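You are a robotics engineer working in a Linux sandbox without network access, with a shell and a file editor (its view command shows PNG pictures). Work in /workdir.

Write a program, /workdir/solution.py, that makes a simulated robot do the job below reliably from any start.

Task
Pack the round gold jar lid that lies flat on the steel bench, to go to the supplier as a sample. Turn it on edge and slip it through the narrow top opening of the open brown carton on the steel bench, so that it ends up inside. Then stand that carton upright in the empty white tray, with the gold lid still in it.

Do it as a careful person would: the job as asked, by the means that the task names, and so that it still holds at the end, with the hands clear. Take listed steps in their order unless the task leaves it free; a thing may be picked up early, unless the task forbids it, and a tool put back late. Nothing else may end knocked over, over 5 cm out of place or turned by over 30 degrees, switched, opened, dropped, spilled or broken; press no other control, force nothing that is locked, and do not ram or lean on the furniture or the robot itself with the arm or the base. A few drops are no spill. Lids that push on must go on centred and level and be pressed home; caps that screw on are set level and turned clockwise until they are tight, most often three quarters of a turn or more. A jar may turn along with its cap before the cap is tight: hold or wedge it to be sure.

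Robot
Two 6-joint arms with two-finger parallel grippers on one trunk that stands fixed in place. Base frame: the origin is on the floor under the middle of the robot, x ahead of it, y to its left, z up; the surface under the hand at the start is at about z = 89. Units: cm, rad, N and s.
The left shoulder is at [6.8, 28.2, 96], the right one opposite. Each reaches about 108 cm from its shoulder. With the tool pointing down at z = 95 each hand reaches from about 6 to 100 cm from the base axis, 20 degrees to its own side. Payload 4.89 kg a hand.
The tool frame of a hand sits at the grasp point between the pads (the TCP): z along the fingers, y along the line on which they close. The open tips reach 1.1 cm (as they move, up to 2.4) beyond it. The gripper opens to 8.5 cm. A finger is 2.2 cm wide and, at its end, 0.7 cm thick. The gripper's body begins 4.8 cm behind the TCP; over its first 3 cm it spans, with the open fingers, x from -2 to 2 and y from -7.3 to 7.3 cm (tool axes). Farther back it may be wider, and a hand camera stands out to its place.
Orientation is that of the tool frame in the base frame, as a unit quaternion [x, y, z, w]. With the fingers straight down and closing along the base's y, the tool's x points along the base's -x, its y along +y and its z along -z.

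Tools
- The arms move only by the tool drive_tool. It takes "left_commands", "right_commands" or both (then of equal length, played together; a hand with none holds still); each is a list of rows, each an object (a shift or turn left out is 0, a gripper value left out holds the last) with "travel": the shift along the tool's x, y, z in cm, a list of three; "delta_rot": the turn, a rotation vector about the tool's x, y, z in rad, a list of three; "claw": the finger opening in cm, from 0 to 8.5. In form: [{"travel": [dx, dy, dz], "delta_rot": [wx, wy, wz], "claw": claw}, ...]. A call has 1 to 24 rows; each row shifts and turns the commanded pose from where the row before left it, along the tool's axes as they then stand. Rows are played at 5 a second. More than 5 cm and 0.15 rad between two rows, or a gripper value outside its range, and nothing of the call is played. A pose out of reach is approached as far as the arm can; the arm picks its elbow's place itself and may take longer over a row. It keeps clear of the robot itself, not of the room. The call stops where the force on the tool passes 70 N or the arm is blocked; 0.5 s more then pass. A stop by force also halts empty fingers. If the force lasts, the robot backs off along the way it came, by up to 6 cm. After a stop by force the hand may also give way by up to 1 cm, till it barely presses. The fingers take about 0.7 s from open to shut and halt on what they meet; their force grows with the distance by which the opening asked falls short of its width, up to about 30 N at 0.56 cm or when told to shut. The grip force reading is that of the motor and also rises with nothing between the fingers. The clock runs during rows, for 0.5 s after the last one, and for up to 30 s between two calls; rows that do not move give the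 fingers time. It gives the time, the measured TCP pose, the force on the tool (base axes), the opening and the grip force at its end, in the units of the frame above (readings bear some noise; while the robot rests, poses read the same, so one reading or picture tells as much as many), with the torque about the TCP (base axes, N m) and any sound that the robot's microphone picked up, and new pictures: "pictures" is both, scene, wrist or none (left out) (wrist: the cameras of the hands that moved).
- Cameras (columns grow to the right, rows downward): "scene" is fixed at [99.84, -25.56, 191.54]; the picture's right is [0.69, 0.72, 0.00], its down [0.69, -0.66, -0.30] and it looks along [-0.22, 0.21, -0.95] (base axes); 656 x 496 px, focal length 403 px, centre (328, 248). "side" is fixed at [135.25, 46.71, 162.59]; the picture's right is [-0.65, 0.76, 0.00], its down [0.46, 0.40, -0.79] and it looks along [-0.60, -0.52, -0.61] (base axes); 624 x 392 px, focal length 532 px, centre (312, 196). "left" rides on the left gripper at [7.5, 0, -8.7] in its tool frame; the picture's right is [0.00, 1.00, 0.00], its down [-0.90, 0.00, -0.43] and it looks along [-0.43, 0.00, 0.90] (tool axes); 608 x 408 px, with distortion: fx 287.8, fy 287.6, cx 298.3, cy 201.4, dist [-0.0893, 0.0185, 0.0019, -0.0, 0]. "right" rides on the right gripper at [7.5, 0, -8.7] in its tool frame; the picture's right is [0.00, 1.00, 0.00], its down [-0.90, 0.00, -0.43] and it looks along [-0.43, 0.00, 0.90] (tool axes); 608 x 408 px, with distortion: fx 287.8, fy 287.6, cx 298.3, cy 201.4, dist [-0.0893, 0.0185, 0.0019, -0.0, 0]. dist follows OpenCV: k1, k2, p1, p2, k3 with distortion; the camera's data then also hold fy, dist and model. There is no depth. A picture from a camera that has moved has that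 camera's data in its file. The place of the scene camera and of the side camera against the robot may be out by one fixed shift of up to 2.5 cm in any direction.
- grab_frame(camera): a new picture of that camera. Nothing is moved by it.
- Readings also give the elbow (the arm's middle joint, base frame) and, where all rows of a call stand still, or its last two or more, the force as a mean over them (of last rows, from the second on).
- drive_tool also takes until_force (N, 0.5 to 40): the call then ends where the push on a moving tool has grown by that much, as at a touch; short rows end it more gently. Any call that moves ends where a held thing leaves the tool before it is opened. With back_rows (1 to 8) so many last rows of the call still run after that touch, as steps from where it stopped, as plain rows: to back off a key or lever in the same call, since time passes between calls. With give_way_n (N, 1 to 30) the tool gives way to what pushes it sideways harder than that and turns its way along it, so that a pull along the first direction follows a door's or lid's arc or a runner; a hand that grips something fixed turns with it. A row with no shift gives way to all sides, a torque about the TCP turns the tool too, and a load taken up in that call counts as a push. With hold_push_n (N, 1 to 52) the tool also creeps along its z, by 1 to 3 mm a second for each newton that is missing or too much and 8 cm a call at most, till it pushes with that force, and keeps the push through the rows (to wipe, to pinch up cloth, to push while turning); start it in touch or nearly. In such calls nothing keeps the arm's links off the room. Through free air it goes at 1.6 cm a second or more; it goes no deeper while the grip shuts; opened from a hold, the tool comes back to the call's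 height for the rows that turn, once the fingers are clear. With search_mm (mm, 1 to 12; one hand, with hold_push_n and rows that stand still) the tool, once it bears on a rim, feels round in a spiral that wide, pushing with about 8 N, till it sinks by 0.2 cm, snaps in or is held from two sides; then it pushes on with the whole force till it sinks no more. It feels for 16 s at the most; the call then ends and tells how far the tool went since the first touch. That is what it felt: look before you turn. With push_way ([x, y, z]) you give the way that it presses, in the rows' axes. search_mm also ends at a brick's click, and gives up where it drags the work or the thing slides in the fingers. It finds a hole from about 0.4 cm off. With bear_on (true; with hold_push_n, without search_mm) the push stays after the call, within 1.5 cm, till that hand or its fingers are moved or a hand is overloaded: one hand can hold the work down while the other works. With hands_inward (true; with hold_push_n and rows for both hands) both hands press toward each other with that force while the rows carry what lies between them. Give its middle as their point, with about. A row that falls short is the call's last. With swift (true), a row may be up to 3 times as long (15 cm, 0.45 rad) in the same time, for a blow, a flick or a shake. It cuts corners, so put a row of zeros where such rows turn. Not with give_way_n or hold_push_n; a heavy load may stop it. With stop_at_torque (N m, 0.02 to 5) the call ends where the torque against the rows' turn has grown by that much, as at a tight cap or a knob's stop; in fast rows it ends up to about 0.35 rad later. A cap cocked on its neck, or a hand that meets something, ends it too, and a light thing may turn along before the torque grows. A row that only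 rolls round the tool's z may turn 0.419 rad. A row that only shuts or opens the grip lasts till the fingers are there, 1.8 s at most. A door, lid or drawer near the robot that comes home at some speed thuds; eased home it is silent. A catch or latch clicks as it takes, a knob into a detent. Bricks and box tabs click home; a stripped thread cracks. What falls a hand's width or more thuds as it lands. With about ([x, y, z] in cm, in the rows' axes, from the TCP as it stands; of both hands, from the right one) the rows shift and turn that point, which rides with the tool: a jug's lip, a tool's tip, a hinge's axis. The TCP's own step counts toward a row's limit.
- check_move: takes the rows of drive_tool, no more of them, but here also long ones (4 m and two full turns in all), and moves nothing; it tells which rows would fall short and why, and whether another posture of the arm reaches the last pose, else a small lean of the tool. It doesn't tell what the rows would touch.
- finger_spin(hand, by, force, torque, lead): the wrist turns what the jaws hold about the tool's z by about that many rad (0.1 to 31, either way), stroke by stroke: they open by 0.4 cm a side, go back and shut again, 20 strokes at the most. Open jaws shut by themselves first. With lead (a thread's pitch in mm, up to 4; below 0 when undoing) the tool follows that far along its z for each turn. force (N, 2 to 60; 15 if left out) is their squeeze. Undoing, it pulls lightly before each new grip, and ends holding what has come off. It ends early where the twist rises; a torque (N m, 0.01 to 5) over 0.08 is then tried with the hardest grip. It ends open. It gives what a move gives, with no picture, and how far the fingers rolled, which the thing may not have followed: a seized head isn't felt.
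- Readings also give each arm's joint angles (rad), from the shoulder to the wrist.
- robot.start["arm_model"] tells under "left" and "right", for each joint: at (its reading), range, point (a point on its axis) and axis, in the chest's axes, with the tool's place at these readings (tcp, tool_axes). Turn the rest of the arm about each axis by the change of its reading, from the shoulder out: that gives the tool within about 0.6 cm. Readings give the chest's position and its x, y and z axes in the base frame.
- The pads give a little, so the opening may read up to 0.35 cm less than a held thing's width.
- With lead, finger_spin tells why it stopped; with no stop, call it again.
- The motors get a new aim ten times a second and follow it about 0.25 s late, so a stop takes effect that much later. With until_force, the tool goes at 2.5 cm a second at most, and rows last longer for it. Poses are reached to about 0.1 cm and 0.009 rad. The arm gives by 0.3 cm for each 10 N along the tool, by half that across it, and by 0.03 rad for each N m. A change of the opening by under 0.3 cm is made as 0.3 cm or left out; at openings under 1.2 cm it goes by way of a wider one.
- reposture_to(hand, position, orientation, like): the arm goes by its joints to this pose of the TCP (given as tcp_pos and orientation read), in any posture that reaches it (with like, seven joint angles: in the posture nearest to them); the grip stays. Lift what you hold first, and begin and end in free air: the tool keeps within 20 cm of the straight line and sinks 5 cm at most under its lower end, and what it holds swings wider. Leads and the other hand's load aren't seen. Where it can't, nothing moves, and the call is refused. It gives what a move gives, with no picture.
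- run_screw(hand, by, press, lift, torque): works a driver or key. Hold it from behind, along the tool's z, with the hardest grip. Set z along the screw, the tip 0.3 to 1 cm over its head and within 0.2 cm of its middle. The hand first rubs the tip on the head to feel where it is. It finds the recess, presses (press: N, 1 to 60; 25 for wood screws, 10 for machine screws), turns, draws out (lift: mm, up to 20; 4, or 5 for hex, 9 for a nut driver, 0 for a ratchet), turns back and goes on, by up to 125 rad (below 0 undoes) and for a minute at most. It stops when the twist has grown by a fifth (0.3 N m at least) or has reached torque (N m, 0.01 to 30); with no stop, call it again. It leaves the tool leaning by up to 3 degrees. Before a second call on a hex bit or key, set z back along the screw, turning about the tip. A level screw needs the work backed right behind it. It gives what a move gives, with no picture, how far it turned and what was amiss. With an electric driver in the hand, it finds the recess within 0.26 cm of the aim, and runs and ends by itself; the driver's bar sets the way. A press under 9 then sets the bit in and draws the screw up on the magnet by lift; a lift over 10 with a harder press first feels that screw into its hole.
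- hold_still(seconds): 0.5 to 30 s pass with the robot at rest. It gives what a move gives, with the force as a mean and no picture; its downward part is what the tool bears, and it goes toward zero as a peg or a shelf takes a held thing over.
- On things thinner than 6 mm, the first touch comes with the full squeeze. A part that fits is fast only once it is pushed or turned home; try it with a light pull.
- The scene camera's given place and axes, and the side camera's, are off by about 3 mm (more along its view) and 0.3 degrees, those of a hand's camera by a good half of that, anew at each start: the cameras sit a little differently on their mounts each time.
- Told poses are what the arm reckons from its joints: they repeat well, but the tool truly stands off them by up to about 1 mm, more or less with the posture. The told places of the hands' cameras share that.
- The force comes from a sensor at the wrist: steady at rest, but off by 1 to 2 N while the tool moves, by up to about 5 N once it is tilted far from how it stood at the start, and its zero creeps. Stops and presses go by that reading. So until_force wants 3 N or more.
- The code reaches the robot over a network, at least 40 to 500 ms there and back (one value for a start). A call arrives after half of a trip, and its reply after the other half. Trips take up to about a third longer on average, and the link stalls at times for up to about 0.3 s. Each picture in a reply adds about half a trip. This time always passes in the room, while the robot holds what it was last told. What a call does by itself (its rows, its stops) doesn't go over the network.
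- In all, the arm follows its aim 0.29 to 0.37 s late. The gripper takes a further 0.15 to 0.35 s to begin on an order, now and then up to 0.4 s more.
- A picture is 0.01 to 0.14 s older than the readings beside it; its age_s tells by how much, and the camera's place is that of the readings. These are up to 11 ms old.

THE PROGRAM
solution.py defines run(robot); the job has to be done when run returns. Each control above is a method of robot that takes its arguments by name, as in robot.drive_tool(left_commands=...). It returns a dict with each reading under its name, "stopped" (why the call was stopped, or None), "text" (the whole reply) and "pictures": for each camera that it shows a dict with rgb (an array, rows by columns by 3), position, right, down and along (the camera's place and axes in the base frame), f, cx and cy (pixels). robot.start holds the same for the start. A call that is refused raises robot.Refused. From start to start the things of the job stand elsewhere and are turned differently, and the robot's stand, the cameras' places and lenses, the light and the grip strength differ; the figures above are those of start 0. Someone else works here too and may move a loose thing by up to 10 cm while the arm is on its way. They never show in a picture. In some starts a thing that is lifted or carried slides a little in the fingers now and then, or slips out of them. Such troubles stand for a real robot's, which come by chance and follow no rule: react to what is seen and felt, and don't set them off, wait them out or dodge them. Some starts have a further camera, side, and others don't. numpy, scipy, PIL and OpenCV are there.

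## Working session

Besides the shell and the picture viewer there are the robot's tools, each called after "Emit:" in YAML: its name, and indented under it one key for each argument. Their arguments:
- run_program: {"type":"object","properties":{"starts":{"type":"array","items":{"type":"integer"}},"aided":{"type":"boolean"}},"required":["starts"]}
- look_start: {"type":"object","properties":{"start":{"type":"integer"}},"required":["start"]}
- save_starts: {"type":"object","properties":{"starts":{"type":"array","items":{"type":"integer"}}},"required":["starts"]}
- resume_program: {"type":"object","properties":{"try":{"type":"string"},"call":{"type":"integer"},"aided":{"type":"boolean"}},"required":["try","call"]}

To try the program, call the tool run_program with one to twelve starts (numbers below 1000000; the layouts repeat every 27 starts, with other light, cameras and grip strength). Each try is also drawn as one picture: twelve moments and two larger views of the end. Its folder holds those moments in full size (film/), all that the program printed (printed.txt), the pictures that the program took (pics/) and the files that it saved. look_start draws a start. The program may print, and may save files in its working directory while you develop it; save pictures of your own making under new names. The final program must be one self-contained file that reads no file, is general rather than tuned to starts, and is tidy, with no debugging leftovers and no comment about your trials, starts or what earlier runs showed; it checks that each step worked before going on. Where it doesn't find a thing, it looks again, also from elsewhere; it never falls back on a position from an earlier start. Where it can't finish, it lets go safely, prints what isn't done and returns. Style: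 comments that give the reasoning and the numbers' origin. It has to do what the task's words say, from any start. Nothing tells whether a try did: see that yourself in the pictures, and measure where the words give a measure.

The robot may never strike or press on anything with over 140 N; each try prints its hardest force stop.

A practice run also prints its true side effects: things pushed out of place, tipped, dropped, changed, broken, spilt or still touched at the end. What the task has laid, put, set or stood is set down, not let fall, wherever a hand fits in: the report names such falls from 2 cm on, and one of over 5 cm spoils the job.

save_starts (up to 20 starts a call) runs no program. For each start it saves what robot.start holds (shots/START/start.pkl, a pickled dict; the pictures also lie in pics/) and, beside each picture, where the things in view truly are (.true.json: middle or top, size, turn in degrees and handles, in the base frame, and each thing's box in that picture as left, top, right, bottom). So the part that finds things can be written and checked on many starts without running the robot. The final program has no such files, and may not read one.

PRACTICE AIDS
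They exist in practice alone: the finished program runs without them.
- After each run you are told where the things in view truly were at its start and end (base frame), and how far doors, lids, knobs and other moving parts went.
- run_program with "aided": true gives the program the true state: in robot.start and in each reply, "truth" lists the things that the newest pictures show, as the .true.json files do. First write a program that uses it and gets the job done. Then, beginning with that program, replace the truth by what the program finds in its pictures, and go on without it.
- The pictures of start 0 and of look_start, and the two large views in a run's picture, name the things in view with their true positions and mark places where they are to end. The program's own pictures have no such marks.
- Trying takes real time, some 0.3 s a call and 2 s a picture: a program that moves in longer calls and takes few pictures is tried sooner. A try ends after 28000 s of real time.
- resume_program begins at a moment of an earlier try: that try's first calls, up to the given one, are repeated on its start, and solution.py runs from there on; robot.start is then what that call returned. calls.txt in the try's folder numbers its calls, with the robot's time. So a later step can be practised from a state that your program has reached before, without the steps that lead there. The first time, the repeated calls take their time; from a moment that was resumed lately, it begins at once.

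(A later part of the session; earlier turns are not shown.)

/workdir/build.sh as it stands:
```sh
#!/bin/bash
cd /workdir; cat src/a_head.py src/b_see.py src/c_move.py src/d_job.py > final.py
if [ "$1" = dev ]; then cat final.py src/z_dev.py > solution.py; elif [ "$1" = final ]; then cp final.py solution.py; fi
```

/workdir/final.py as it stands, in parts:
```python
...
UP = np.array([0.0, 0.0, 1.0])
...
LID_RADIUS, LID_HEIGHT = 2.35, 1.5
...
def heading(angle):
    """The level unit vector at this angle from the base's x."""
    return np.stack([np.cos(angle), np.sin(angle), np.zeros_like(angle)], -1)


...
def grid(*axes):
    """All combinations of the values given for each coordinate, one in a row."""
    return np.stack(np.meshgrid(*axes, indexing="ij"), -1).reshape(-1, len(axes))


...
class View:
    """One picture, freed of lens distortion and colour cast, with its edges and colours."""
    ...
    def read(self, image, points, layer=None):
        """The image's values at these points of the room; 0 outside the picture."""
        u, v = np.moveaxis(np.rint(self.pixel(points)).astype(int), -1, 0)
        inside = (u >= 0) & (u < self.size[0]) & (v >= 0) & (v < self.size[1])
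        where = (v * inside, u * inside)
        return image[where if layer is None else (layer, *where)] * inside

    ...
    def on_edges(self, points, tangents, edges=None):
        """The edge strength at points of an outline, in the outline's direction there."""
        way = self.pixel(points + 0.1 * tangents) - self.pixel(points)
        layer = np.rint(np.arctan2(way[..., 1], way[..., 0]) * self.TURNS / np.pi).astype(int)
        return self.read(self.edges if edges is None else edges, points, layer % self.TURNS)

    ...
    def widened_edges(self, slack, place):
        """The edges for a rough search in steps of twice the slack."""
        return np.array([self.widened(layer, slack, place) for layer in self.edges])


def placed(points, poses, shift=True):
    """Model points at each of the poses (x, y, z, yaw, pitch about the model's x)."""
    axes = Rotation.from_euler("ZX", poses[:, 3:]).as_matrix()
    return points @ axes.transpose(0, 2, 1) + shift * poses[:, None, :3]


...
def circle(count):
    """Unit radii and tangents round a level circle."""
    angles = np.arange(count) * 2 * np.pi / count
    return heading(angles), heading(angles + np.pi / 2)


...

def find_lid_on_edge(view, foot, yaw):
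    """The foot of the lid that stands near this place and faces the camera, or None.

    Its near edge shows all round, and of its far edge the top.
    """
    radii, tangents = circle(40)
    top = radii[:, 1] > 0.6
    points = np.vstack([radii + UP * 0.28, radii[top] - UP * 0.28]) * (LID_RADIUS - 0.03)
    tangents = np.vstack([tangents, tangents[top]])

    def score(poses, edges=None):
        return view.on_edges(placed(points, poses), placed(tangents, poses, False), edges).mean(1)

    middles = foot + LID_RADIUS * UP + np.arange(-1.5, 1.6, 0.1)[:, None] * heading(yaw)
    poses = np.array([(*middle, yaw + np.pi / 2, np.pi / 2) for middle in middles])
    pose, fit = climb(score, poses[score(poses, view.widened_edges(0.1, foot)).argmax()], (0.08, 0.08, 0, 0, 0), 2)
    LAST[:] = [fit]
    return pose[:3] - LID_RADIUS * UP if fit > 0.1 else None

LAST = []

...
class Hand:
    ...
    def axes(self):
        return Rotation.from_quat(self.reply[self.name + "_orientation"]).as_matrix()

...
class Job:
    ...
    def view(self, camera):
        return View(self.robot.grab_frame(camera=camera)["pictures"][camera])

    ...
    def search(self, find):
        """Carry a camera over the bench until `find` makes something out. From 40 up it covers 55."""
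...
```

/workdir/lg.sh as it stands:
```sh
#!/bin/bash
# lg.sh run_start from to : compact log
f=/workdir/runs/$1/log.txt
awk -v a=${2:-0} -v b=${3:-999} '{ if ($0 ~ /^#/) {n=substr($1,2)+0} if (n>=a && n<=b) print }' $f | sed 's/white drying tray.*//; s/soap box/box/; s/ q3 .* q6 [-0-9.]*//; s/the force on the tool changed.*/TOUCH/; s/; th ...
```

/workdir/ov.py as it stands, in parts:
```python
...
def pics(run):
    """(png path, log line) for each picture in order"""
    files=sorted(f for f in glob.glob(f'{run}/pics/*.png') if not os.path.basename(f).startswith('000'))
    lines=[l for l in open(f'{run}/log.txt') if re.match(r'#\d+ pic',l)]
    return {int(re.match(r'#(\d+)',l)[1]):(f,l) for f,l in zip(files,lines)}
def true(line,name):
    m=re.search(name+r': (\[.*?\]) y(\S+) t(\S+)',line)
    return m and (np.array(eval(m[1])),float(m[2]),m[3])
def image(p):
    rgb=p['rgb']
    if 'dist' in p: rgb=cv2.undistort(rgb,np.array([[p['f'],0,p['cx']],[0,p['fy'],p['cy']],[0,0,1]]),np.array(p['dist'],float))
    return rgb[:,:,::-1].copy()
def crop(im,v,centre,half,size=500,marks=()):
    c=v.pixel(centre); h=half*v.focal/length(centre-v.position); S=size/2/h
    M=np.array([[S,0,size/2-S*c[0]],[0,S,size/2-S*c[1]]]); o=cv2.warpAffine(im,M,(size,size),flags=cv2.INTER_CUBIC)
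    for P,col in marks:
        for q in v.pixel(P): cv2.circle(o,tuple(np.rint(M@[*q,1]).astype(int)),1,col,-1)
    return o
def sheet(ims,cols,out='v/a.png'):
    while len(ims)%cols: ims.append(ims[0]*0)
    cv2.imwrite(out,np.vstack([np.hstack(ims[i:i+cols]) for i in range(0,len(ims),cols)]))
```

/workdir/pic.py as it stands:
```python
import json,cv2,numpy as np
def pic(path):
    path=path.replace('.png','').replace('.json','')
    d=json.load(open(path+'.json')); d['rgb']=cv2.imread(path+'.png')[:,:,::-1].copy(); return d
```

Emit:
run_program:
  starts: [118,112,111,117]
  aided: true

```text
start 118: the program ran to its end; ended at 207 s after 104 calls; force stops 0; side effects: none; picture: runs/010_start118/film.png
truly, at the start (base frame, cm): lid middle [78.7, 20.0, 89.7], turned -90.0 degrees; box top [56.9, 5.7, 89.4], turned 122.0 degrees; soap box middle [56.9, 5.7, 94.0], turned 122.0 degrees; white drying tray top [99.6, -20.9, 89.4], turned -9.0 degrees; soap box flap middle [53.9, 3.9, 100.7], turned to 135.0 degrees (shut 0.0, open 135.0); batch card middle [69.0, -36.0, 89.0], turned -87.0 degrees
truly, at the end (base frame, cm): box top [92.9, -18.5, 89.8], turned -118.0 degrees; soap box middle [92.9, -18.5, 94.4], turned -118.0 degrees; white drying tray top [99.6, -20.9, 89.4], turned -9.0 degrees; batch card middle [69.0, -36.0, 89.0], turned -87.0 degrees
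truly, parts that move: soap box flap turns from 0 (shut) to 135 (open) degrees: 135 at the start, 135 to 135 on the way, 135 at the end; eleventh wire peg turns from 0 (shut) to 360 (open) degrees: -0 at the start, -0 to -0 on the way, -0 at the end; soap cutter handle turns from 0 (shut) to 74 (open) degrees: 74 at the start, 74 to 74 on the way, 74 at the end; tenth wire peg turns from 0 (shut) to 360 (open) degrees: -0 at the start, -0 to -0 on the way, -0 at the end
Setback: the left hand did not arrive: stopped in row 7 (left hand): the held thing left the tool; the commanded pose is now the measured one
Setback: the left hand did not arrive: stopped in row 14 (left hand): the held thing left the tool; the commanded pose is now the measured one
Done: the lid is in the carton, which stands in the tray.

start 112: the program ran to its end; ended at 106 s after 57 calls; force stops 0; side effects: none; picture: runs/010_start112/film.png
truly, at the start (base frame, cm): lid middle [73.3, 15.0, 89.7], turned -90.0 degrees; box top [77.4, -7.8, 89.4], turned 41.0 degrees; soap box middle [77.4, -7.8, 94.0], turned 41.0 degrees; white drying tray top [91.0, -35.8, 89.4], turned 5.0 degrees; batch card middle [64.0, -41.0, 89.0], turned -87.0 degrees; soap box flap middle [75.1, -5.2, 100.7], turned to 135.0 degrees (shut 0.0, open 135.0); drying tray middle [91.0, -35.8, 90.1], turned 5.0 degrees
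truly, at the end (base frame, cm): lid middle [88.0, -36.3, 92.2], turned -137.0 degrees; box top [87.7, -36.4, 89.8], turned 41.0 degrees; soap box middle [87.7, -36.4, 94.4], turned 41.0 degrees; white drying tray top [91.0, -35.8, 89.4], turned 5.0 degrees; batch card middle [64.0, -41.0, 89.0], turned -87.0 degrees; soap box flap middle [85.5, -33.7, 101.1], turned to 135.0 degrees (shut 0.0, open 135.0)
truly, parts that move: soap box flap turns from 0 (shut) to 135 (open) degrees: 135 at the start, 135 to 135 on the way, 135 at the end; eleventh wire peg turns from 0 (shut) to 360 (open) degrees: -0 at the start, -0 to -0 on the way, -0 at the end; soap cutter handle turns from 0 (shut) to 74 (open) degrees: 74 at the start, 74 to 74 on the way, 74 at the end; tenth wire peg turns from 0 (shut) to 360 (open) degrees: -0 at the start, -0 to -0 on the way, -0 at the end; ninth wire peg turns from 0 (shut) to 360 (open) degrees: 0 at the start, 0 to 0 on the way, 0 at the end; eighth wire peg turns from 0 (shut) to 360 (open) degrees: -0 at the start, -0 to -0 on the way, -0 at the end; seventh wire peg turns from 0 (shut) to 360 (open) degrees: -0 at the start, -0 to -0 on the way, -0 at the end; sixth wire peg turns from 0 (shut) to 360 (open) degrees: 0 at the start, 0 to 0 on the way, 0 at the end
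Done: the lid is in the carton, which stands in the tray.

start 111: the program ran to its end; ended at 106 s after 58 calls; force stops 0; side effects: none; picture: runs/010_start111/film.png
truly, at the start (base frame, cm): lid middle [78.2, 25.0, 89.7], turned -90.0 degrees; box top [62.1, 6.0, 89.4], turned -121.0 degrees; soap box middle [62.1, 6.0, 94.0], turned -121.0 degrees; white drying tray top [96.6, -27.7, 89.4], turned -41.0 degrees; soap box flap middle [65.1, 4.2, 100.7], turned to 135.0 degrees (shut 0.0, open 135.0); batch card middle [69.0, -31.0, 89.0], turned -87.0 degrees
truly, at the end (base frame, cm): box top [93.5, -25.4, 89.8], turned -122.0 degrees; soap box middle [93.5, -25.4, 94.4], turned -122.0 degrees; white drying tray top [96.6, -27.7, 89.4], turned -41.0 degrees; batch card middle [69.0, -31.0, 89.0], turned -87.0 degrees
truly, parts that move: soap box flap turns from 0 (shut) to 135 (open) degrees: 135 at the start, 135 to 135 on the way, 135 at the end; soap cutter handle turns from 0 (shut) to 74 (open) degrees: 74 at the start, 74 to 74 on the way, 74 at the end
Done: the lid is in the carton, which stands in the tray.

start 117: the program ran to its end; ended at 172 s after 94 calls; force stops 0; side effects: none; picture: runs/010_start117/film.png
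truly, at the start (base frame, cm): lid middle [72.8, 25.0, 89.7], turned -90.0 degrees; box top [71.2, -5.6, 89.4], turned 135.0 degrees; soap box middle [71.2, -5.6, 94.0], turned 135.0 degrees; white drying tray top [100.4, -31.2, 89.4], turned 0.0 degrees; batch card middle [64.0, -31.0, 89.0], turned -87.0 degrees; soap box flap middle [68.7, -8.0, 100.7], turned to 135.0 degrees (shut 0.0, open 135.0)
truly, at the end (base frame, cm): box top [93.6, -31.2, 89.8], turned -126.0 degrees; soap box middle [93.6, -31.2, 94.4], turned -126.0 degrees; white drying tray top [100.4, -31.2, 89.4], turned 0.0 degrees; batch card middle [64.0, -31.0, 89.0], turned -87.0 degrees
truly, parts that move: soap box flap turns from 0 (shut) to 135 (open) degrees: 135 at the start, 135 to 135 on the way, 135 at the end; soap cutter handle turns from 0 (shut) to 74 (open) degrees: 74 at the start, 74 to 74 on the way, 74 at the end; eleventh wire peg turns from 0 (shut) to 360 (open) degrees: -0 at the start, -0 to -0 on the way, -0 at the end; ninth wire peg turns from 0 (shut) to 360 (open) degrees: 0 at the start, 0 to 0 on the way, 0 at the end; sixth wire peg turns from 0 (shut) to 360 (open) degrees: 0 at the start, 0 to 0 on the way, 0 at the end
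Setback: the left hand did not arrive: stopped in row 5 (left hand): the held thing left the tool; the commanded pose is now the measured one
Setback: the left hand did not arrive: stopped in row 6 (left hand): the held thing left the tool; the commanded pose is now the measured one
Done: the lid is in the carton, which stands in the tray.
```

```bash
cd /workdir && ./lg.sh 010_start111 8 40; echo; ./lg.sh 010_start118 8 75 | grep -v "find_tray\|find_cutter\|pic side\|pic right" | cut -c1-140
```

```text
#8 pic left lid: [78.2, 25.0, 89.7] y-90.0 t0 box: [62.1, 6.0, 94.0] y-121.0 t0 
    find_carton [62.1, 5.92, 99.0] y-121 f0.63 b0.99 gold 0.00 err [0.0, -0.08]
>> take the lid 7 ('left', 'yaw 5.0', 'foot [78.4, 25.6, 89.0]', 'turn 0.0', 'pitch 0.0', 'ease 3.5')
#9 t19.1 left n24 p[62.73, 26.28, 108.43] o7.06 g0.0 F[0.1, -0.5, -0.3]   
#10 t23.6 left n15 p[77.23, 29.35, 99.22] o7.06 g0.0 F[0.0, 1.3, -0.5]   
#11 pic left lid: [78.2, 25.0, 89.7] y-90.0 t0 box: [62.1, 6.0, 94.0] y-121.0 t0 
    find_lid [78.45, 24.95, 89.0] err [0.25, -0.05]
#12 t26.2 left n3 p[78.08, 26.03, 93.19] o7.06 g0.0 F[-0.1, 1.2, -1.1]   
#13 pic left lid: [78.2, 25.0, 89.7] y-90.0 t0 box: [62.1, 6.0, 94.0] y-121.0 t0 
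    find_lid [78.4, 25.0, 89.0] err [0.2, 0.0]
#14 t28.1 left n4 p[78.12, 26.05, 91.55] o7.06 g0.0 F[0.3, 1.5, -0.2]   
#15 t30.1 left n7 p[78.08, 26.04, 90.83] o7.06 g0.7 F[0.3, 1.5, 1.3]  stopped in row 7 (left hand): TOUCH
#16 t31.0 left n1 p[78.11, 26.02, 91.16] o7.06 g0.1 F[0.0, 1.0, -0.8]   
#17 t33.5 left n3 p[78.11, 26.02, 91.17] o4.72 g23.7 F[0.0, 0.8, -0.6]   
#18 t37.8 left n18 p[78.87, 24.27, 94.04] o4.72 g23.9 F[0.1, -0.2, 0.1]   
#19 t40.0 left n9 p[78.83, 24.27, 92.45] o4.72 g23.9 F[0.3, -0.5, 1.4]  stopped in row 8 (left hand): TOUCH
#20 t41.5 left n3 p[78.84, 24.27, 92.45] o5.73 g0.1 F[0.4, -0.6, 0.9]   
#21 pic left lid: [78.5, 25.6, 91.4] y-162.0 t90 box: [62.1, 6.0, 94.0] y-121.0 t0 
#22 t43.7 left n6 p[78.41, 25.56, 91.5] o5.73 g0.1 F[0.2, 0.2, -0.2]   
#23 pic left lid: [78.5, 25.6, 91.4] y-162.0 t90 box: [62.1, 6.0, 94.0] y-121.0 t0 
    find_lid_on_edge [78.7, 25.7, 89.0] shift -0.01 f0.35 true [0.02, 0.05, 2.4]
#24 t44.9 left n1 p[78.74, 25.71, 91.57] o5.73 g0.1 F[0.1, -0.2, -0.1]   
#25 t46.7 left n3 p[78.73, 25.71, 91.56] o4.6 g21.1 F[-0.1, -0.3, -0.3]   
#26 t48.0 left n3 p[78.69, 25.71, 97.56] o4.6 g20.8 F[0.1, 0.0, -0.4]   
>> put the lid in 2 ('left', 'side -1.0', 'pitch 0.0', 'ease 3.5')
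#27 t53.6 left n24 p[63.78, 7.78, 109.83] o4.6 g20.9 F[0.2, 0.3, -0.5]   
#28 t54.8 left n2 p[62.06, 5.97, 109.83] o4.6 g21.8 F[0.5, 0.1, -0.5]   
#29 pic left lid: [62.0, 6.0, 109.7] y59.0 t90 box: [62.1, 6.0, 94.0] y-121.0 t0 
    find_carton [62.0, 5.85, 99.0] y-121 f0.60 b0.82 gold 0.00 err [-0.1, -0.15]
#30 t56.7 left n3 p[61.98, 5.85, 104.33] o4.6 g21.5 F[0.1, 0.2, 0.0]   
#31 pic left lid: [61.9, 5.9, 104.2] y58.0 t90 box: [62.1, 6.0, 94.0] y-121.0 t0 
    find_carton [62.1, 5.9, 99.0] y-122 f0.53 b0.74 gold 0.95 err [0.0, -0.1]
#32 t59.3 left n7 p[62.12, 5.84, 101.34] o4.6 g21.0 F[0.2, 0.1, 0.0]   
#33 pic left lid: [62.0, 5.9, 101.2] y58.0 t90 box: [62.1, 6.0, 94.0] y-121.0 t0 
    find_carton [62.13, 5.9, 99.0] y-121 f0.52 b0.73 gold 4.37 err [0.03, -0.1]
#34 t61.9 left n3 p[62.11, 5.84, 101.34] o5.3 g0.1 F[0.2, 0.1, 0.0] thud  
#35 t63.5 left n4 p[62.15, 5.95, 109.3] o5.3 g0.0 F[0.3, -0.2, -0.7]   
>> look into the carton 83 ('left', 'ease 3.5')
#36 t65.3 left n2 p[67.41, 2.86, 108.32] o8.5 g0.0 F[-0.1, 0.2, 0.1]   
#37 pic left lid: [61.3, 6.5, 91.8] y60.0 t90 box: [61.9, 6.1, 94.0] y-122.0 t0 
    find_carton [61.98, 5.97, 99.0] y-122 f0.65 b0.97 gold 2.67 err [0.08, -0.13]
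>> carry the carton 40 ('right', 'side 1.0', 'lean 0.3', 'goal [93.6, -25.5, 97.0, 5.7, 0.3]', 'ease 3.5')
#38 t70.0 left n11 p[53.84, 44.87, 128.01] o8.5 g0.0 F[-0.5, -0.2, -0.5]   
#39 t75.7 right n24 p[57.43, 4.32, 111.65] o8.5 g0.0 F[0.6, 0.2, 0.3]   
#40 t76.8 right n2 p[60.31, 6.96, 103.92] o8.5 g0.1 F[-0.1, -0.1, 0.6]   

#8 pic left lid: [78.7, 20.0, 89.7] y-90.0 t0 box: [56.9, 5.7, 94.0] y122.0 t0 
    find_carton [56.85, 5.73, 99.0] y121 f0.61 b0.92 gold 0.00 err [-0.05, 0.03]
>> take the lid 8 ('left', 'yaw 5.2', 'foot [78.5, 20.2, 89.0]', 'turn 0.0', 'pitch 0.0', 'ease 3.5')
#9 t19.8 left n24 p[71.07, 17.27, 113.97] o7.04 g0.0 F[-0.3, 0.3, 0.4]   
#10 t24.9 left n21 p[76.73, 23.86, 99.22] o7.04 g0.1 F[-2.2, -2.1, 1.0]   
#11 pic left lid: [78.7, 20.0, 89.7] y-90.0 t0 box: [56.9, 5.7, 94.0] y122.0 t0 
    find_lid [78.7, 20.15, 89.0] err [0.0, 0.15]
#12 t27.0 left n3 p[78.2, 21.12, 93.11] o7.04 g0.0 F[-2.3, -2.7, 0.1]   
#13 pic left lid: [78.7, 20.0, 89.7] y-90.0 t0 box: [56.9, 5.7, 94.0] y122.0 t0 
    find_lid [78.7, 20.15, 89.0] err [0.0, 0.15]
#14 t29.2 left n4 p[78.23, 21.12, 91.67] o7.04 g0.0 F[-2.2, -2.6, 0.7]   
#15 t31.6 left n8 p[78.23, 21.21, 90.73] o7.04 g0.0 F[-2.1, -2.6, 1.7]  stopped in row 8 (left hand): TOUCH
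#16 t32.8 left n1 p[78.21, 21.08, 91.07] o7.04 g0.1 F[-2.6, -2.8, 0.3]   
#17 t35.5 left n3 p[78.21, 21.09, 91.09] o4.64 g32.2 F[-2.7, -3.0, 0.2]   
#18 t40.1 left n18 p[79.14, 18.94, 93.94] o4.64 g32.4 F[-0.2, -0.3, 0.7]   
#19 t42.4 left n9 p[79.13, 18.95, 92.58] o4.64 g32.0 F[-0.5, 0.4, 1.5]  stopped in row 8 (left hand): TOUCH
#20 t44.4 left n3 p[79.13, 18.95, 92.58] o5.76 g0.1 F[-0.2, 0.4, 1.1]   
#21 pic left lid: [78.3, 20.0, 91.4] y-153.0 t90 box: [56.9, 5.7, 94.0] y122.0 t0 
#22 t47.0 left n6 p[78.52, 20.13, 91.56] o5.76 g0.0 F[0.1, 0.1, 0.6]   
#23 pic left lid: [78.3, 20.0, 91.4] y-153.0 t90 box: [56.9, 5.7, 94.0] y122.0 t0 
    find_lid_on_edge [78.33, 20.01, 89.0] shift 0.05 f0.35 true [0.05, -0.25, 2.4]
#24 t48.7 left n1 p[78.33, 20.0, 91.53] o5.76 g0.1 F[0.2, 0.4, 0.8]   
#25 t50.6 left n3 p[78.34, 20.01, 91.56] o4.67 g32.5 F[-0.2, 0.7, 0.7]   
#26 t52.1 left n3 p[78.32, 20.02, 97.42] o4.67 g32.8 F[-0.4, -0.3, 0.1]   
>> put the lid in 2 ('left', 'side 1.0', 'pitch 0.0', 'ease 3.5')
#27 t54.3 left n13 p[67.1, 12.58, 103.94] o3.81 g0.1 F[-0.3, -0.2, 0.2] thud stopped in row 7 (left hand): the held thing left the tool
!! SETBACK the left hand did not arrive: stopped in row 7 (left hand): the held thing left the tool
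#28 t56.4 left n3 p[67.11, 12.57, 103.95] o8.51 g0.1 F[-0.2, 0.3, 0.2]   
#29 t58.2 left n4 p[67.11, 12.58, 110.98] o8.51 g0.0 F[-0.1, -0.4, 0.6]   
#30 t62.1 left n15 p[54.07, 44.95, 128.09] o8.51 g0.0 F[-0.8, 0.1, 0.2]   
#31 pic scene lid: [67.9, 27.4, 89.7] y-156.0 t180 box: [56.9, 5.7, 94.0] y122.0 t0 
#33 pic left lid: [67.9, 27.4, 89.7] y-156.0 t180 box: [56.9, 5.7, 94.0] y122.0 t0 
    find_carton [57.08, 6.74, 99.0] y120 f0.71 b0.68 gold 0.00 err [0.18, 1.04]
    find_lid [67.75, 27.25, 89.0] err [-0.15, -0.15]
>> look into the carton 86 ('left', 'ease 3.5')
#35 t69.4 left n11 p[57.09, 0.55, 108.25] o8.51 g0.0 F[0.0, 0.7, 0.7]   
#36 pic left lid: [67.9, 27.4, 89.7] y-156.0 t180 box: [56.9, 5.7, 94.0] y122.0 t0 
    find_carton [56.83, 5.76, 99.0] y121 f0.63 b0.94 gold 0.00 err [-0.07, 0.06]
>> take the lid 11 ('left', 'yaw 4.6', 'foot [67.8, 27.2, 89.0]', 'turn 0.0', 'pitch 0.0', 'ease 3.5')
#37 t76.5 left n24 p[54.89, 29.37, 108.23] o7.01 g0.0 F[-2.4, -2.9, 0.6]   
#38 t79.0 left n8 p[68.16, 31.27, 99.16] o7.01 g0.1 F[-2.6, -2.9, 0.1]   
#39 pic left lid: [67.9, 27.4, 89.7] y-156.0 t180 box: [56.9, 5.7, 94.0] y122.0 t0 
    find_lid [67.9, 27.5, 89.0] err [-0.0, 0.1]
#40 t81.1 left n3 p[68.05, 28.62, 93.13] o7.01 g0.1 F[-2.4, -2.9, -0.4]   
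#41 pic left lid: [67.9, 27.4, 89.7] y-156.0 t180 box: [56.9, 5.7, 94.0] y122.0 t0 
    find_lid [67.85, 27.5, 89.0] err [-0.05, 0.1]
#42 t83.5 left n4 p[67.96, 28.65, 91.6] o7.01 g0.0 F[-2.8, -3.2, 0.2]   
#43 t85.7 left n8 p[67.97, 28.56, 90.73] o7.01 g0.2 F[-2.9, -2.9, 0.7]  stopped in row 7 (left hand): TOUCH
#44 t86.8 left n1 p[67.94, 28.55, 91.04] o7.01 g0.1 F[-3.4, -3.5, 0.6]   
#45 t88.9 left n3 p[67.94, 28.55, 91.06] o4.72 g30.0 F[-3.5, -3.3, 0.7]   
#46 t92.4 left n18 p[67.74, 26.7, 94.47] o3.81 g0.0 F[-0.4, 0.3, 0.5]  stopped in row 14 (left hand): the held thing left the tool
!! SETBACK the left hand did not arrive: stopped in row 14 (left hand): the held thing left the tool
#47 t94.5 left n3 p[67.75, 26.67, 94.47] o8.51 g0.0 F[-0.1, 0.4, 0.5]   
#48 t96.3 left n4 p[67.73, 26.68, 101.47] o8.51 g0.0 F[-0.2, -0.2, 0.2]   
#49 t100.4 left n16 p[53.93, 45.04, 127.98] o8.51 g0.1 F[-0.6, -0.9, 0.6]   
#50 pic scene lid: [67.8, 30.3, 89.7] y-133.0 t180 box: [56.9, 5.7, 94.0] y122.0 t0 
#52 pic left lid: [67.8, 30.3, 89.7] y-133.0 t180 box: [56.9, 5.7, 94.0] y122.0 t0 
    find_carton [57.05, 6.72, 99.0] y120 f0.72 b0.70 gold 0.00 err [0.15, 1.02]
    find_lid [67.75, 30.35, 89.0] err [-0.05, 0.05]
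>> look into the carton 86 ('right', 'ease 3.5')
#54 t108.3 right n14 p[54.17, 11.96, 108.1] o8.51 g0.1 F[-0.4, -0.2, 0.3]   
    find_carton [57.11, 5.36, 99.0] y121 f0.64 b0.93 gold 0.00 err [0.21, -0.34]
>> take the lid 16 ('left', 'yaw 4.7', 'foot [67.8, 30.4, 89.0]', 'turn 0.0', 'pitch 0.0', 'ease 3.5')
#56 t113.2 right n14 p[53.93, -44.98, 128.05] o8.51 g0.0 F[0.5, 0.9, -0.1]   
#57 t118.9 left n24 p[57.38, 35.68, 123.95] o7.04 g0.1 F[-2.8, -2.6, 0.4]   
#58 t121.2 left n6 p[67.7, 34.59, 99.11] o7.04 g0.1 F[-2.5, -3.1, 0.2]   
#59 pic left lid: [67.8, 30.3, 89.7] y-133.0 t180 box: [56.9, 5.7, 94.0] y122.0 t0 
    find_lid [67.8, 30.4, 89.0] err [-0.0, 0.1]
#60 t123.2 left n3 p[67.74, 31.53, 93.17] o7.04 g0.1 F[-2.6, -3.2, 0.3]   
#61 pic left lid: [67.8, 30.3, 89.7] y-133.0 t180 box: [56.9, 5.7, 94.0] y122.0 t0 
    find_lid [67.8, 30.45, 89.0] err [-0.0, 0.15]
#62 t125.5 left n4 p[67.83, 31.54, 91.57] o7.04 g0.0 F[-2.5, -3.0, 0.9]   
#63 t127.8 left n8 p[67.77, 31.57, 90.74] o7.04 g0.1 F[-2.8, -3.4, 1.7]  stopped in row 8 (left hand): TOUCH
#64 t129.1 left n1 p[67.79, 31.46, 91.03] o7.04 g0.0 F[-2.3, -2.7, 0.1]   
#65 t131.9 left n3 p[67.8, 31.47, 91.07] o4.67 g36.1 F[-2.3, -2.7, 0.0]   
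#66 t136.4 left n18 p[67.79, 28.94, 94.01] o4.67 g35.9 F[-0.2, 0.2, 0.7]   
#67 t138.7 left n9 p[67.75, 28.94, 92.47] o4.67 g35.3 F[0.3, 0.3, 0.9]  stopped in row 8 (left hand): TOUCH
#68 t140.6 left n3 p[67.75, 28.94, 92.48] o5.68 g0.1 F[0.4, 0.3, 0.8]   
#69 pic left lid: [68.2, 30.2, 91.3] y-179.0 t90 box: [56.9, 5.7, 94.0] y122.0 t0 
#70 t143.3 left n6 p[67.81, 30.36, 91.54] o5.68 g0.1 F[0.5, -0.3, 0.6]   
#71 pic left lid: [68.2, 30.2, 91.3] y-179.0 t89 box: [56.9, 5.7, 94.0] y122.0 t0 
    find_lid_on_edge [67.76, 30.15, 89.0] shift 0.20 f0.22 true [0.17, 0.44, 2.3]
#72 t145.2 left n1 p[67.73, 30.2, 91.56] o5.68 g0.0 F[-0.2, -0.1, 0.5]   
#73 t147.3 left n3 p[67.71, 30.19, 91.57] o4.67 g32.8 F[-0.1, 0.1, 0.6]   
#74 t148.8 left n3 p[67.74, 30.1, 97.49] o4.67 g33.0 F[-0.2, 0.2, 0.4]   
>> put the lid in 2 ('left', 'side 1.0', 'pitch 0.0', 'ease 3.5')
#75 t152.1 left n12 p[57.25, 5.45, 109.98] o4.67 g32.9 F[0.0, 0.6, 0.5]   
```

```bash
cd /workdir && ./lg.sh 010_start117 15 80 | grep -v "find_tray\|find_cutter\|pic side\|pic right\|find_carton\|>> look" | sed 's/ box:.*//; s/ F\[.*\]//' | cut -c1-120; ./lg.sh 010_start118 75 110 | grep  "pic\|g[0-9][0-9]\|>>" | sed 's/ F\[.*\]//' | cut -c1-120
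```

```text
#15 t26.6 left n7 p[72.36, 25.87, 90.68] o7.03 g0.5  stopped in row 7 (left hand): TOUCH
#16 t27.6 left n1 p[72.36, 25.85, 91.03] o7.03 g0.0   
#17 t30.1 left n3 p[72.35, 25.84, 91.04] o4.68 g28.9   
#18 t31.8 left n18 p[71.97, 25.4, 94.27] o3.79 g0.0  stopped in row 5 (left hand): the held thing left the tool
!! SETBACK the left hand did not arrive: stopped in row 5 (left hand): the held thing left the tool
#19 t33.9 left n3 p[71.96, 25.4, 94.27] o8.52 g0.1   
#20 t35.5 left n4 p[71.96, 25.42, 101.32] o8.52 g0.0   
#21 t40.7 left n22 p[53.94, 44.92, 127.88] o8.52 g0.0   
#22 pic scene lid: [72.4, 25.6, 89.7] y-97.0 t0
#24 pic left lid: [72.4, 25.6, 89.7] y-97.0 t0
    find_lid [71.9, 25.1, 89.0] err [-0.5, -0.5]
#26 t48.4 right n12 p[70.21, -0.06, 108.12] o8.52 g0.1   
>> take the lid 13 ('left', 'yaw 5.0', 'foot [71.9, 25.1, 89.0]', 'turn 0.0', 'pitch 0.0', 'ease 3.5')
#28 t53.5 right n12 p[54.02, -44.79, 128.03] o8.52 g0.0   
#29 t58.7 left n22 p[70.61, 28.97, 99.2] o7.03 g0.1   
#30 pic left lid: [72.4, 25.6, 89.7] y-97.0 t0
    find_lid [72.35, 25.4, 89.0] err [-0.05, -0.2]
#31 t60.4 left n3 p[71.99, 26.45, 93.17] o7.03 g0.1   
#32 pic left lid: [72.4, 25.6, 89.7] y-97.0 t0
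    find_lid [72.35, 25.4, 89.0] err [-0.05, -0.2]
#33 t62.4 left n4 p[72.0, 26.45, 91.56] o7.03 g0.0   
#34 t64.5 left n7 p[72.01, 26.47, 90.72] o7.03 g0.1  stopped in row 7 (left hand): TOUCH
#35 t65.4 left n1 p[72.03, 26.36, 91.05] o7.03 g0.0   
#36 t68.0 left n3 p[72.03, 26.35, 91.06] o4.63 g25.9   
#37 t69.8 left n18 p[71.55, 25.83, 94.38] o3.77 g0.0  stopped in row 6 (left hand): the held thing left the tool
!! SETBACK the left hand did not arrive: stopped in row 6 (left hand): the held thing left the tool
#38 t72.0 left n3 p[71.57, 25.84, 94.38] o8.52 g0.1   
#39 t73.5 left n4 p[71.59, 25.87, 101.4] o8.52 g0.2   
#40 t78.5 left n21 p[53.98, 44.98, 127.91] o8.52 g0.0   
#41 pic scene lid: [72.5, 26.4, 89.7] y-91.0 t0
#43 pic left lid: [72.5, 26.4, 89.7] y-91.0 t0
    find_lid [71.95, 25.85, 89.0] err [-0.55, -0.55]
#45 t85.2 right n12 p[71.74, 0.03, 108.24] o8.52 g0.0   
>> take the lid 13 ('left', 'yaw 5.3', 'foot [72.0, 25.8, 89.0]', 'turn 0.0', 'pitch 0.0', 'ease 3.5')
#47 t89.3 right n12 p[53.95, -45.08, 127.89] o8.52 g0.0   
#48 t94.8 left n24 p[69.73, 29.29, 99.2] o7.03 g0.1   
#49 pic left lid: [72.5, 26.4, 89.7] y-91.0 t0
    find_lid [72.45, 26.2, 89.0] err [-0.05, -0.2]
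#50 t96.6 left n3 p[71.83, 27.03, 93.14] o7.03 g0.1   
#51 pic left lid: [72.5, 26.4, 89.7] y-91.0 t0
    find_lid [72.45, 26.15, 89.0] err [-0.05, -0.25]
#52 t98.5 left n4 p[71.8, 27.12, 91.63] o7.03 g0.0   
#53 t100.9 left n8 p[71.93, 27.1, 90.69] o7.03 g0.1  stopped in row 8 (left hand): TOUCH
#54 t102.0 left n1 p[71.8, 27.04, 90.97] o7.03 g0.0   
#55 t104.3 left n3 p[71.8, 27.04, 90.99] o4.73 g32.2   
#56 t108.7 left n18 p[72.67, 24.67, 94.06] o4.68 g30.9   
#57 t111.2 left n9 p[72.77, 24.71, 92.05] o4.63 g30.7  stopped in row 9 (left hand): TOUCH
#58 t113.0 left n3 p[72.77, 24.71, 92.05] o5.76 g0.1   
#59 pic left lid: [72.5, 26.2, 91.3] y-146.0 t90
#60 t115.2 left n6 p[71.92, 25.76, 91.58] o5.76 g0.1   
#61 pic left lid: [72.4, 26.1, 91.3] y-146.0 t90
    find_lid_on_edge [72.36, 25.84, 89.0] shift 0.24 f0.42 true [0.04, 0.51, 2.3]
#62 t116.5 left n1 p[72.31, 25.94, 91.46] o5.76 g0.0   
#63 t118.5 left n3 p[72.41, 25.94, 91.48] o4.68 g26.0   
#64 t120.1 left n4 p[72.32, 25.86, 97.55] o4.68 g26.1   
>> put the lid in 2 ('left', 'side 1.0', 'pitch 0.0', 'ease 3.5')
#65 t123.7 left n14 p[71.28, -5.77, 109.74] o4.68 g26.0   
#66 pic left lid: [71.4, -5.7, 109.6] y134.0 t90
#67 t125.7 left n3 p[70.96, -5.69, 104.33] o4.68 g26.7   
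#68 pic left lid: [71.1, -5.6, 104.2] y134.0 t90
#69 t128.7 left n7 p[70.96, -5.76, 101.31] o4.68 g25.7   
#70 pic left lid: [71.1, -5.6, 101.2] y134.0 t90
#71 t131.5 left n3 p[70.95, -5.76, 101.31] o5.35 g0.0   
#72 t133.2 left n5 p[70.92, -5.73, 109.22] o5.35 g0.1   
#73 t134.6 left n3 p[73.9, -0.45, 108.39] o8.52 g0.0   
#74 pic left lid: [71.2, -5.6, 91.8] y135.0 t90
>> carry the carton 25 ('right', 'side 1.0', 'lean 0.3', 'goal [93.6, -31.2, 97.0, 5.7, 0.3]', 'ease 3.5')
#75 t138.9 left n13 p[53.81, 44.86, 128.08] o8.52 g0.0   
#76 t143.3 right n18 p[72.27, -4.33, 103.62] o8.52 g0.0   
#78 t145.1 right n2 p[72.12, -4.91, 101.17] o8.52 g0.0   
#80 t148.6 right n10 p[71.14, -5.74, 96.6] o8.52 g0.0   
#75 t152.1 left n12 p[57.25, 5.45, 109.98] o4.67 g32.9   
#76 pic left lid: [57.3, 5.5, 109.7] y121.0 t90 box: [56.9, 5.7, 94.0] y122.0 t0 
#77 t154.5 left n3 p[56.81, 5.62, 104.31] o4.67 g33.5   
#78 pic left lid: [56.8, 5.6, 104.1] y121.0 t90 box: [56.9, 5.7, 94.0] y122.0 t0 
#79 t157.9 left n6 p[56.84, 5.61, 101.29] o4.67 g32.5   
#80 pic left lid: [56.8, 5.6, 101.1] y121.0 t90 box: [56.9, 5.7, 94.0] y122.0 t0 
>> look into the carton 90 ('left', 'ease 3.5')
#84 pic left lid: [56.9, 5.5, 91.8] y124.0 t90 box: [56.9, 5.7, 94.0] y122.0 t0 
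>> carry the carton 13 ('right', 'side 1.0', 'lean 0.3', 'goal [93.1, -18.6, 97.0, 5.8, 0.3]', 'ease 3.5')
#87 pic right lid: [56.9, 5.5, 91.8] y124.0 t90 box: [56.9, 5.7, 94.0] y122.0 t0 
#89 pic right lid: [56.9, 5.5, 91.8] y124.0 t90 box: [56.9, 5.7, 94.0] y122.0 t0 
#91 t183.0 right n3 p[56.77, 5.33, 96.66] o7.28 g11.9   
#92 t184.5 right n3 p[56.74, 5.32, 100.96] o7.28 g11.6   
#93 t189.8 right n22 p[93.1, -18.53, 101.5] o7.28 g11.1   
#94 pic scene lid: [92.6, -19.3, 96.6] y-117.0 t89 box: [92.8, -18.4, 98.8] y-118.0 t0 
#95 t194.9 right n19 p[93.15, -18.62, 97.05] o7.28 g11.3  stopped in row 18 (right hand): TOUCH
>> look into the carton 12 ('right', 'ease 3.5')
#99 pic right lid: [92.6, -19.4, 92.2] y-116.0 t90 box: [92.9, -18.5, 94.4] y-118.0 t0 
#101 pic scene lid: [92.6, -19.4, 92.2] y-116.0 t90 box: [92.9, -18.5, 94.4] y-118.0 t0 
#102 pic right lid: [92.6, -19.4, 92.2] y-116.0 t90 box: [92.9, -18.5, 94.4] y-118.0 t0 
#103 pic left lid: [92.6, -19.4, 92.2] y-116.0 t90 box: [92.9, -18.5, 94.4] y-118.0 t0 
#104 pic side box: [92.9, -18.5, 94.4] y-118.0 t0 
```

```bash
cd /workdir && cat > t10.py <<'E'
from ov import *
ims=[]
for run in sorted(glob.glob(sys.argv[1])):
    P=pics(run); L=open(run+'/log.txt').read().split('\n')
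    for i,l in enumerate(L):
        if 'find_lid_on_edge' in l:
            n=int(re.match(r'#(\d+)',L[i-1])[1]); f,line=P[n]; p=pic(f); v=View(p); T=true(line,'lid')
            print(run[-3:],n,l.strip())
            if T: ims.append(crop(image(p),v,T[0],4,330))
sheet(ims,4)
E
python3 t10.py 'runs/010*'
```

```text
111 23 find_lid_on_edge [78.7, 25.7, 89.0] shift -0.01 f0.35 true [0.02, 0.05, 2.4] 0.0s
112 24 find_lid_on_edge [72.93, 14.5, 89.0] shift 0.39 f0.34 true [0.12, -0.44, 2.3] 0.0s
117 61 find_lid_on_edge [72.36, 25.84, 89.0] shift 0.24 f0.42 true [0.04, 0.51, 2.3] 0.0s
118 23 find_lid_on_edge [78.33, 20.01, 89.0] shift 0.05 f0.35 true [0.05, -0.25, 2.4] 0.0s
118 71 find_lid_on_edge [67.76, 30.15, 89.0] shift 0.20 f0.22 true [0.17, 0.44, 2.3] 0.0s
```

View /workdir/v/a.png

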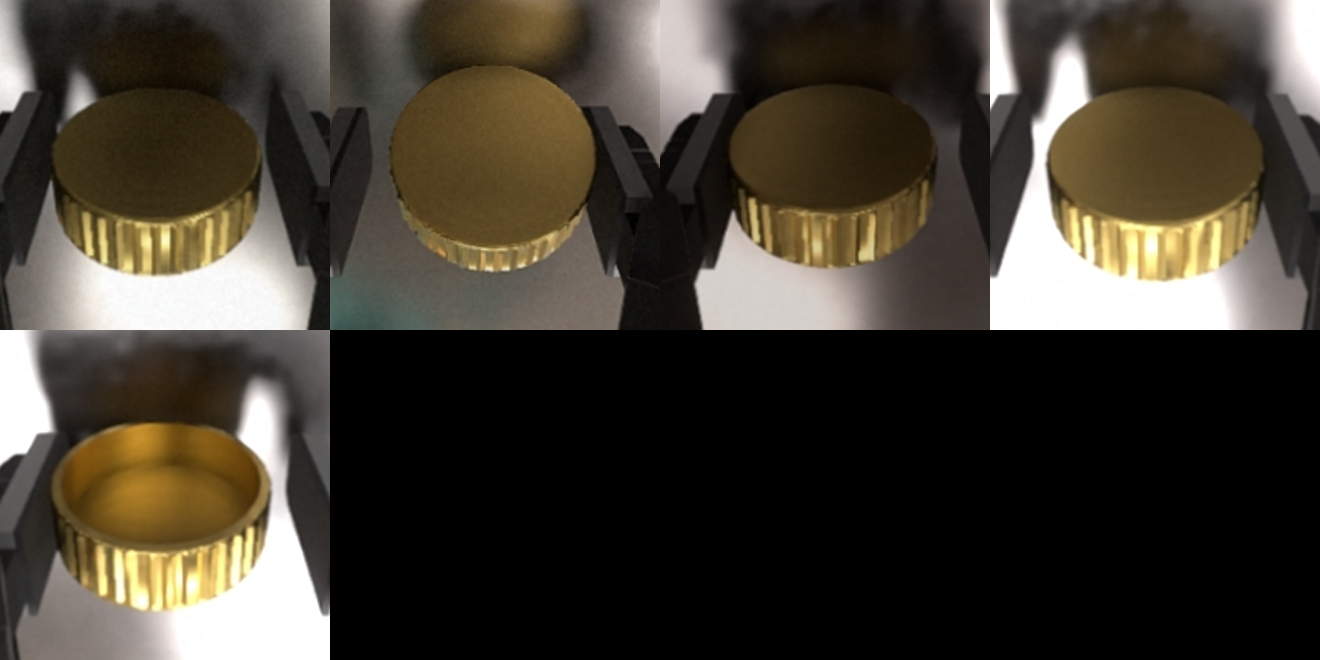

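```bash
cd /workdir && python3 - <<'E'
p='src/b_see.py'; s=open(p).read()
a=s.index('def find_lid_on_edge('); b=s.index('LAST = []')
s=s[:a]+'''def find_lid_on_edge(view, foot, yaw):
    """Where along its axis the lid stands that was put on edge at this foot, or None.

    Its near edge shows all round, and of its far edge the top. It may have rolled against
    a finger; that is left out of the result, since the shutting jaws roll it back.
    """
    radii, tangents = circle(40)
    top = radii[:, 1] > 0.5
    points = np.vstack([radii * 2.3 + UP * 0.72, radii[top] * LID_RADIUS - UP * 0.72])
    tangents = np.vstack([tangents, tangents[top]])
    shifts = grid(np.arange(-1.5, 1.55, 0.05), np.arange(-0.7, 0.75, 0.05))
    middles = foot + LID_RADIUS * UP + shifts @ heading(yaw + np.array([0, np.pi / 2]))
    poses = np.column_stack([middles, np.tile((yaw + np.pi / 2, np.pi / 2), (len(middles), 1))])
    fits = view.on_edges(placed(points, poses), placed(tangents, poses, False),
                         view.widened_edges(0.03, foot)).mean(1)
    LAST[:] = [fits.max(), shifts[fits.argmax()], placed(points, poses[[fits.argmax()]])[0], fits[np.abs(shifts[:,0]-shifts[fits.argmax(),0])>0.45].max()]
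    return foot + shifts[fits.argmax(), 0] * heading(yaw) if fits.max() > 0.3 else None

'''+s[b:]
open(p,'w').write(s)
E
./build.sh dev; cat > t10.py <<'E'
from ov import *
import final
ims=[]
for run in sorted(glob.glob(sys.argv[1])):
    P=pics(run); L=open(run+'/log.txt').read().split('\n')
    for i,l in enumerate(L):
        if l.startswith('>> take the lid'):
            m=re.search(r"yaw (\S+)', 'foot (\[.*?\])', 'turn (\S+)'",l)
        if 'find_lid_on_edge' in l:
            n=int(re.match(r'#(\d+)',L[i-1])[1]); f,line=P[n]; p=pic(f); v=View(p); T=true(line,'lid')
            r=np.array(p['right']); yaw=np.arctan2(r[1],r[0])+np.pi/2
            if not T: continue
            foot=np.r_[T[0][:2],89]; o=find_lid_on_edge(v,foot,yaw)
            print(run[-3:],n,'fit %.2f second %.2f'%(final.LAST[0],final.LAST[3]),final.LAST[1].round(2),T[2])
            ims.append(crop(image(p),v,T[0],4,330,[(final.LAST[2],(0,0,255))]))
sheet(ims[:12],4)
E
python3 t10.py 'runs/010*'
```

```text
111 23 fit 0.57 second 0.21 [-0.1  0.2] 90
112 24 fit 0.41 second 0.32 [0.4 0.1] 90
117 61 fit 0.54 second 0.23 [ 0.15 -0.15] 90
118 23 fit 0.45 second 0.23 [-0.15  0.15] 90
118 71 fit 0.56 second 0.24 [-0.05  0.15] 89
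```

View /workdir/v/a.png

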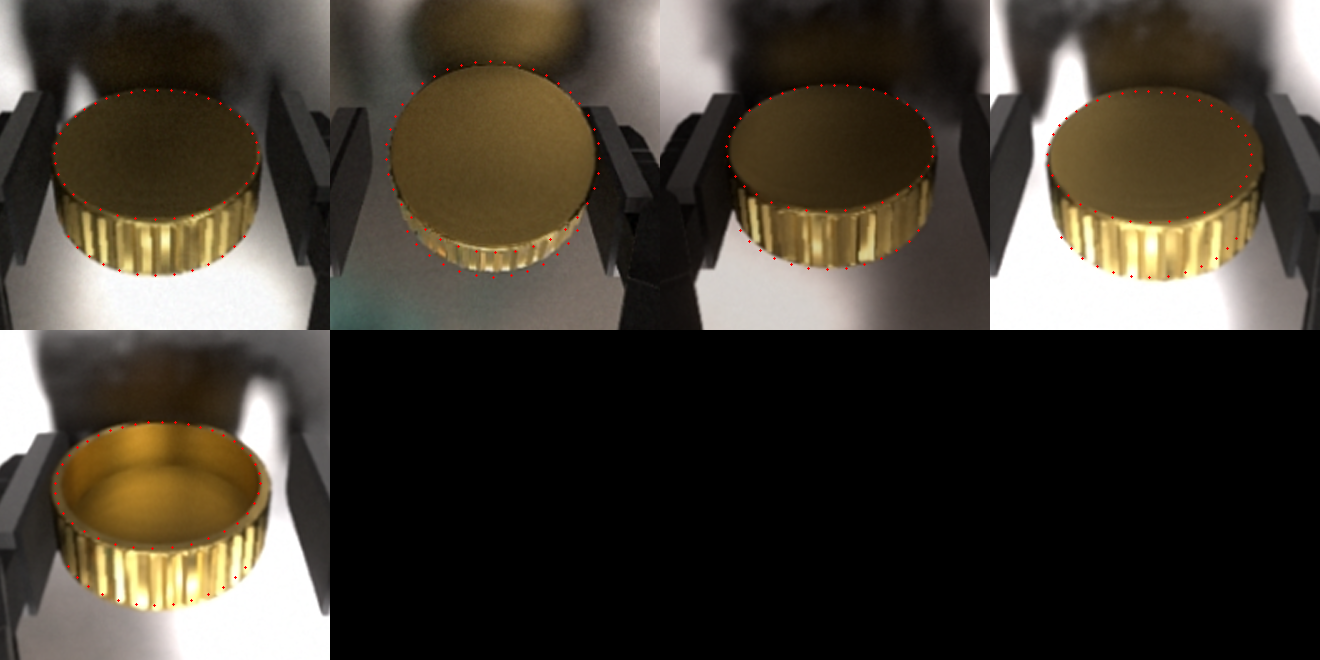

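```bash
cd /workdir && python3 - <<'E'
p='src/b_see.py'; s=open(p).read()
a=s.index('    shifts = grid(np.arange(-1.5, 1.55'); b=s.index('LAST = []')
s=s[:a]+'''    axes = np.array([heading(yaw), heading(yaw + np.pi / 2), UP])

    def score(shifts, edges=None):
        middles = foot + LID_RADIUS * UP + shifts @ axes
        poses = np.column_stack([middles, np.tile((yaw + np.pi / 2, np.pi / 2), (len(middles), 1))])
        return view.on_edges(placed(points, poses), placed(tangents, poses, False), edges).mean(1)

    # From so near, the 0.2 by which the camera may sit off its place has to be allowed for in height too.
    shifts = grid(np.arange(-1.5, 1.55, 0.1), np.arange(-0.7, 0.75, 0.1), np.arange(-0.2, 0.25, 0.1))
    fits = score(shifts, view.widened_edges(0.05, foot))
    best=shifts[fits.argmax()]; m=foot + LID_RADIUS * UP + best @ axes
    LAST[:] = [fits.max(), best, placed(points, np.array([[*m,yaw + np.pi / 2, np.pi / 2]]))[0], fits[np.abs(shifts[:,0]-best[0])>0.45].max()]
    return foot + shifts[fits.argmax(), 0] * axes[0] if fits.max() > 0.3 else None

'''+s[b:]
open(p,'w').write(s)
E
./build.sh dev; python3 t10.py 'runs/010*'
```

```text
111 23 fit 0.61 second 0.44 [0.  0.2 0.1] 90
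112 24 fit 0.62 second 0.47 [ 0.1  0.1 -0.2] 90
117 61 fit 0.57 second 0.29 [ 0.1 -0.1 -0.1] 90
118 23 fit 0.61 second 0.45 [ 0.  -0.   0.2] 90
118 71 fit 0.68 second 0.52 [0.1 0.1 0.2] 89
```

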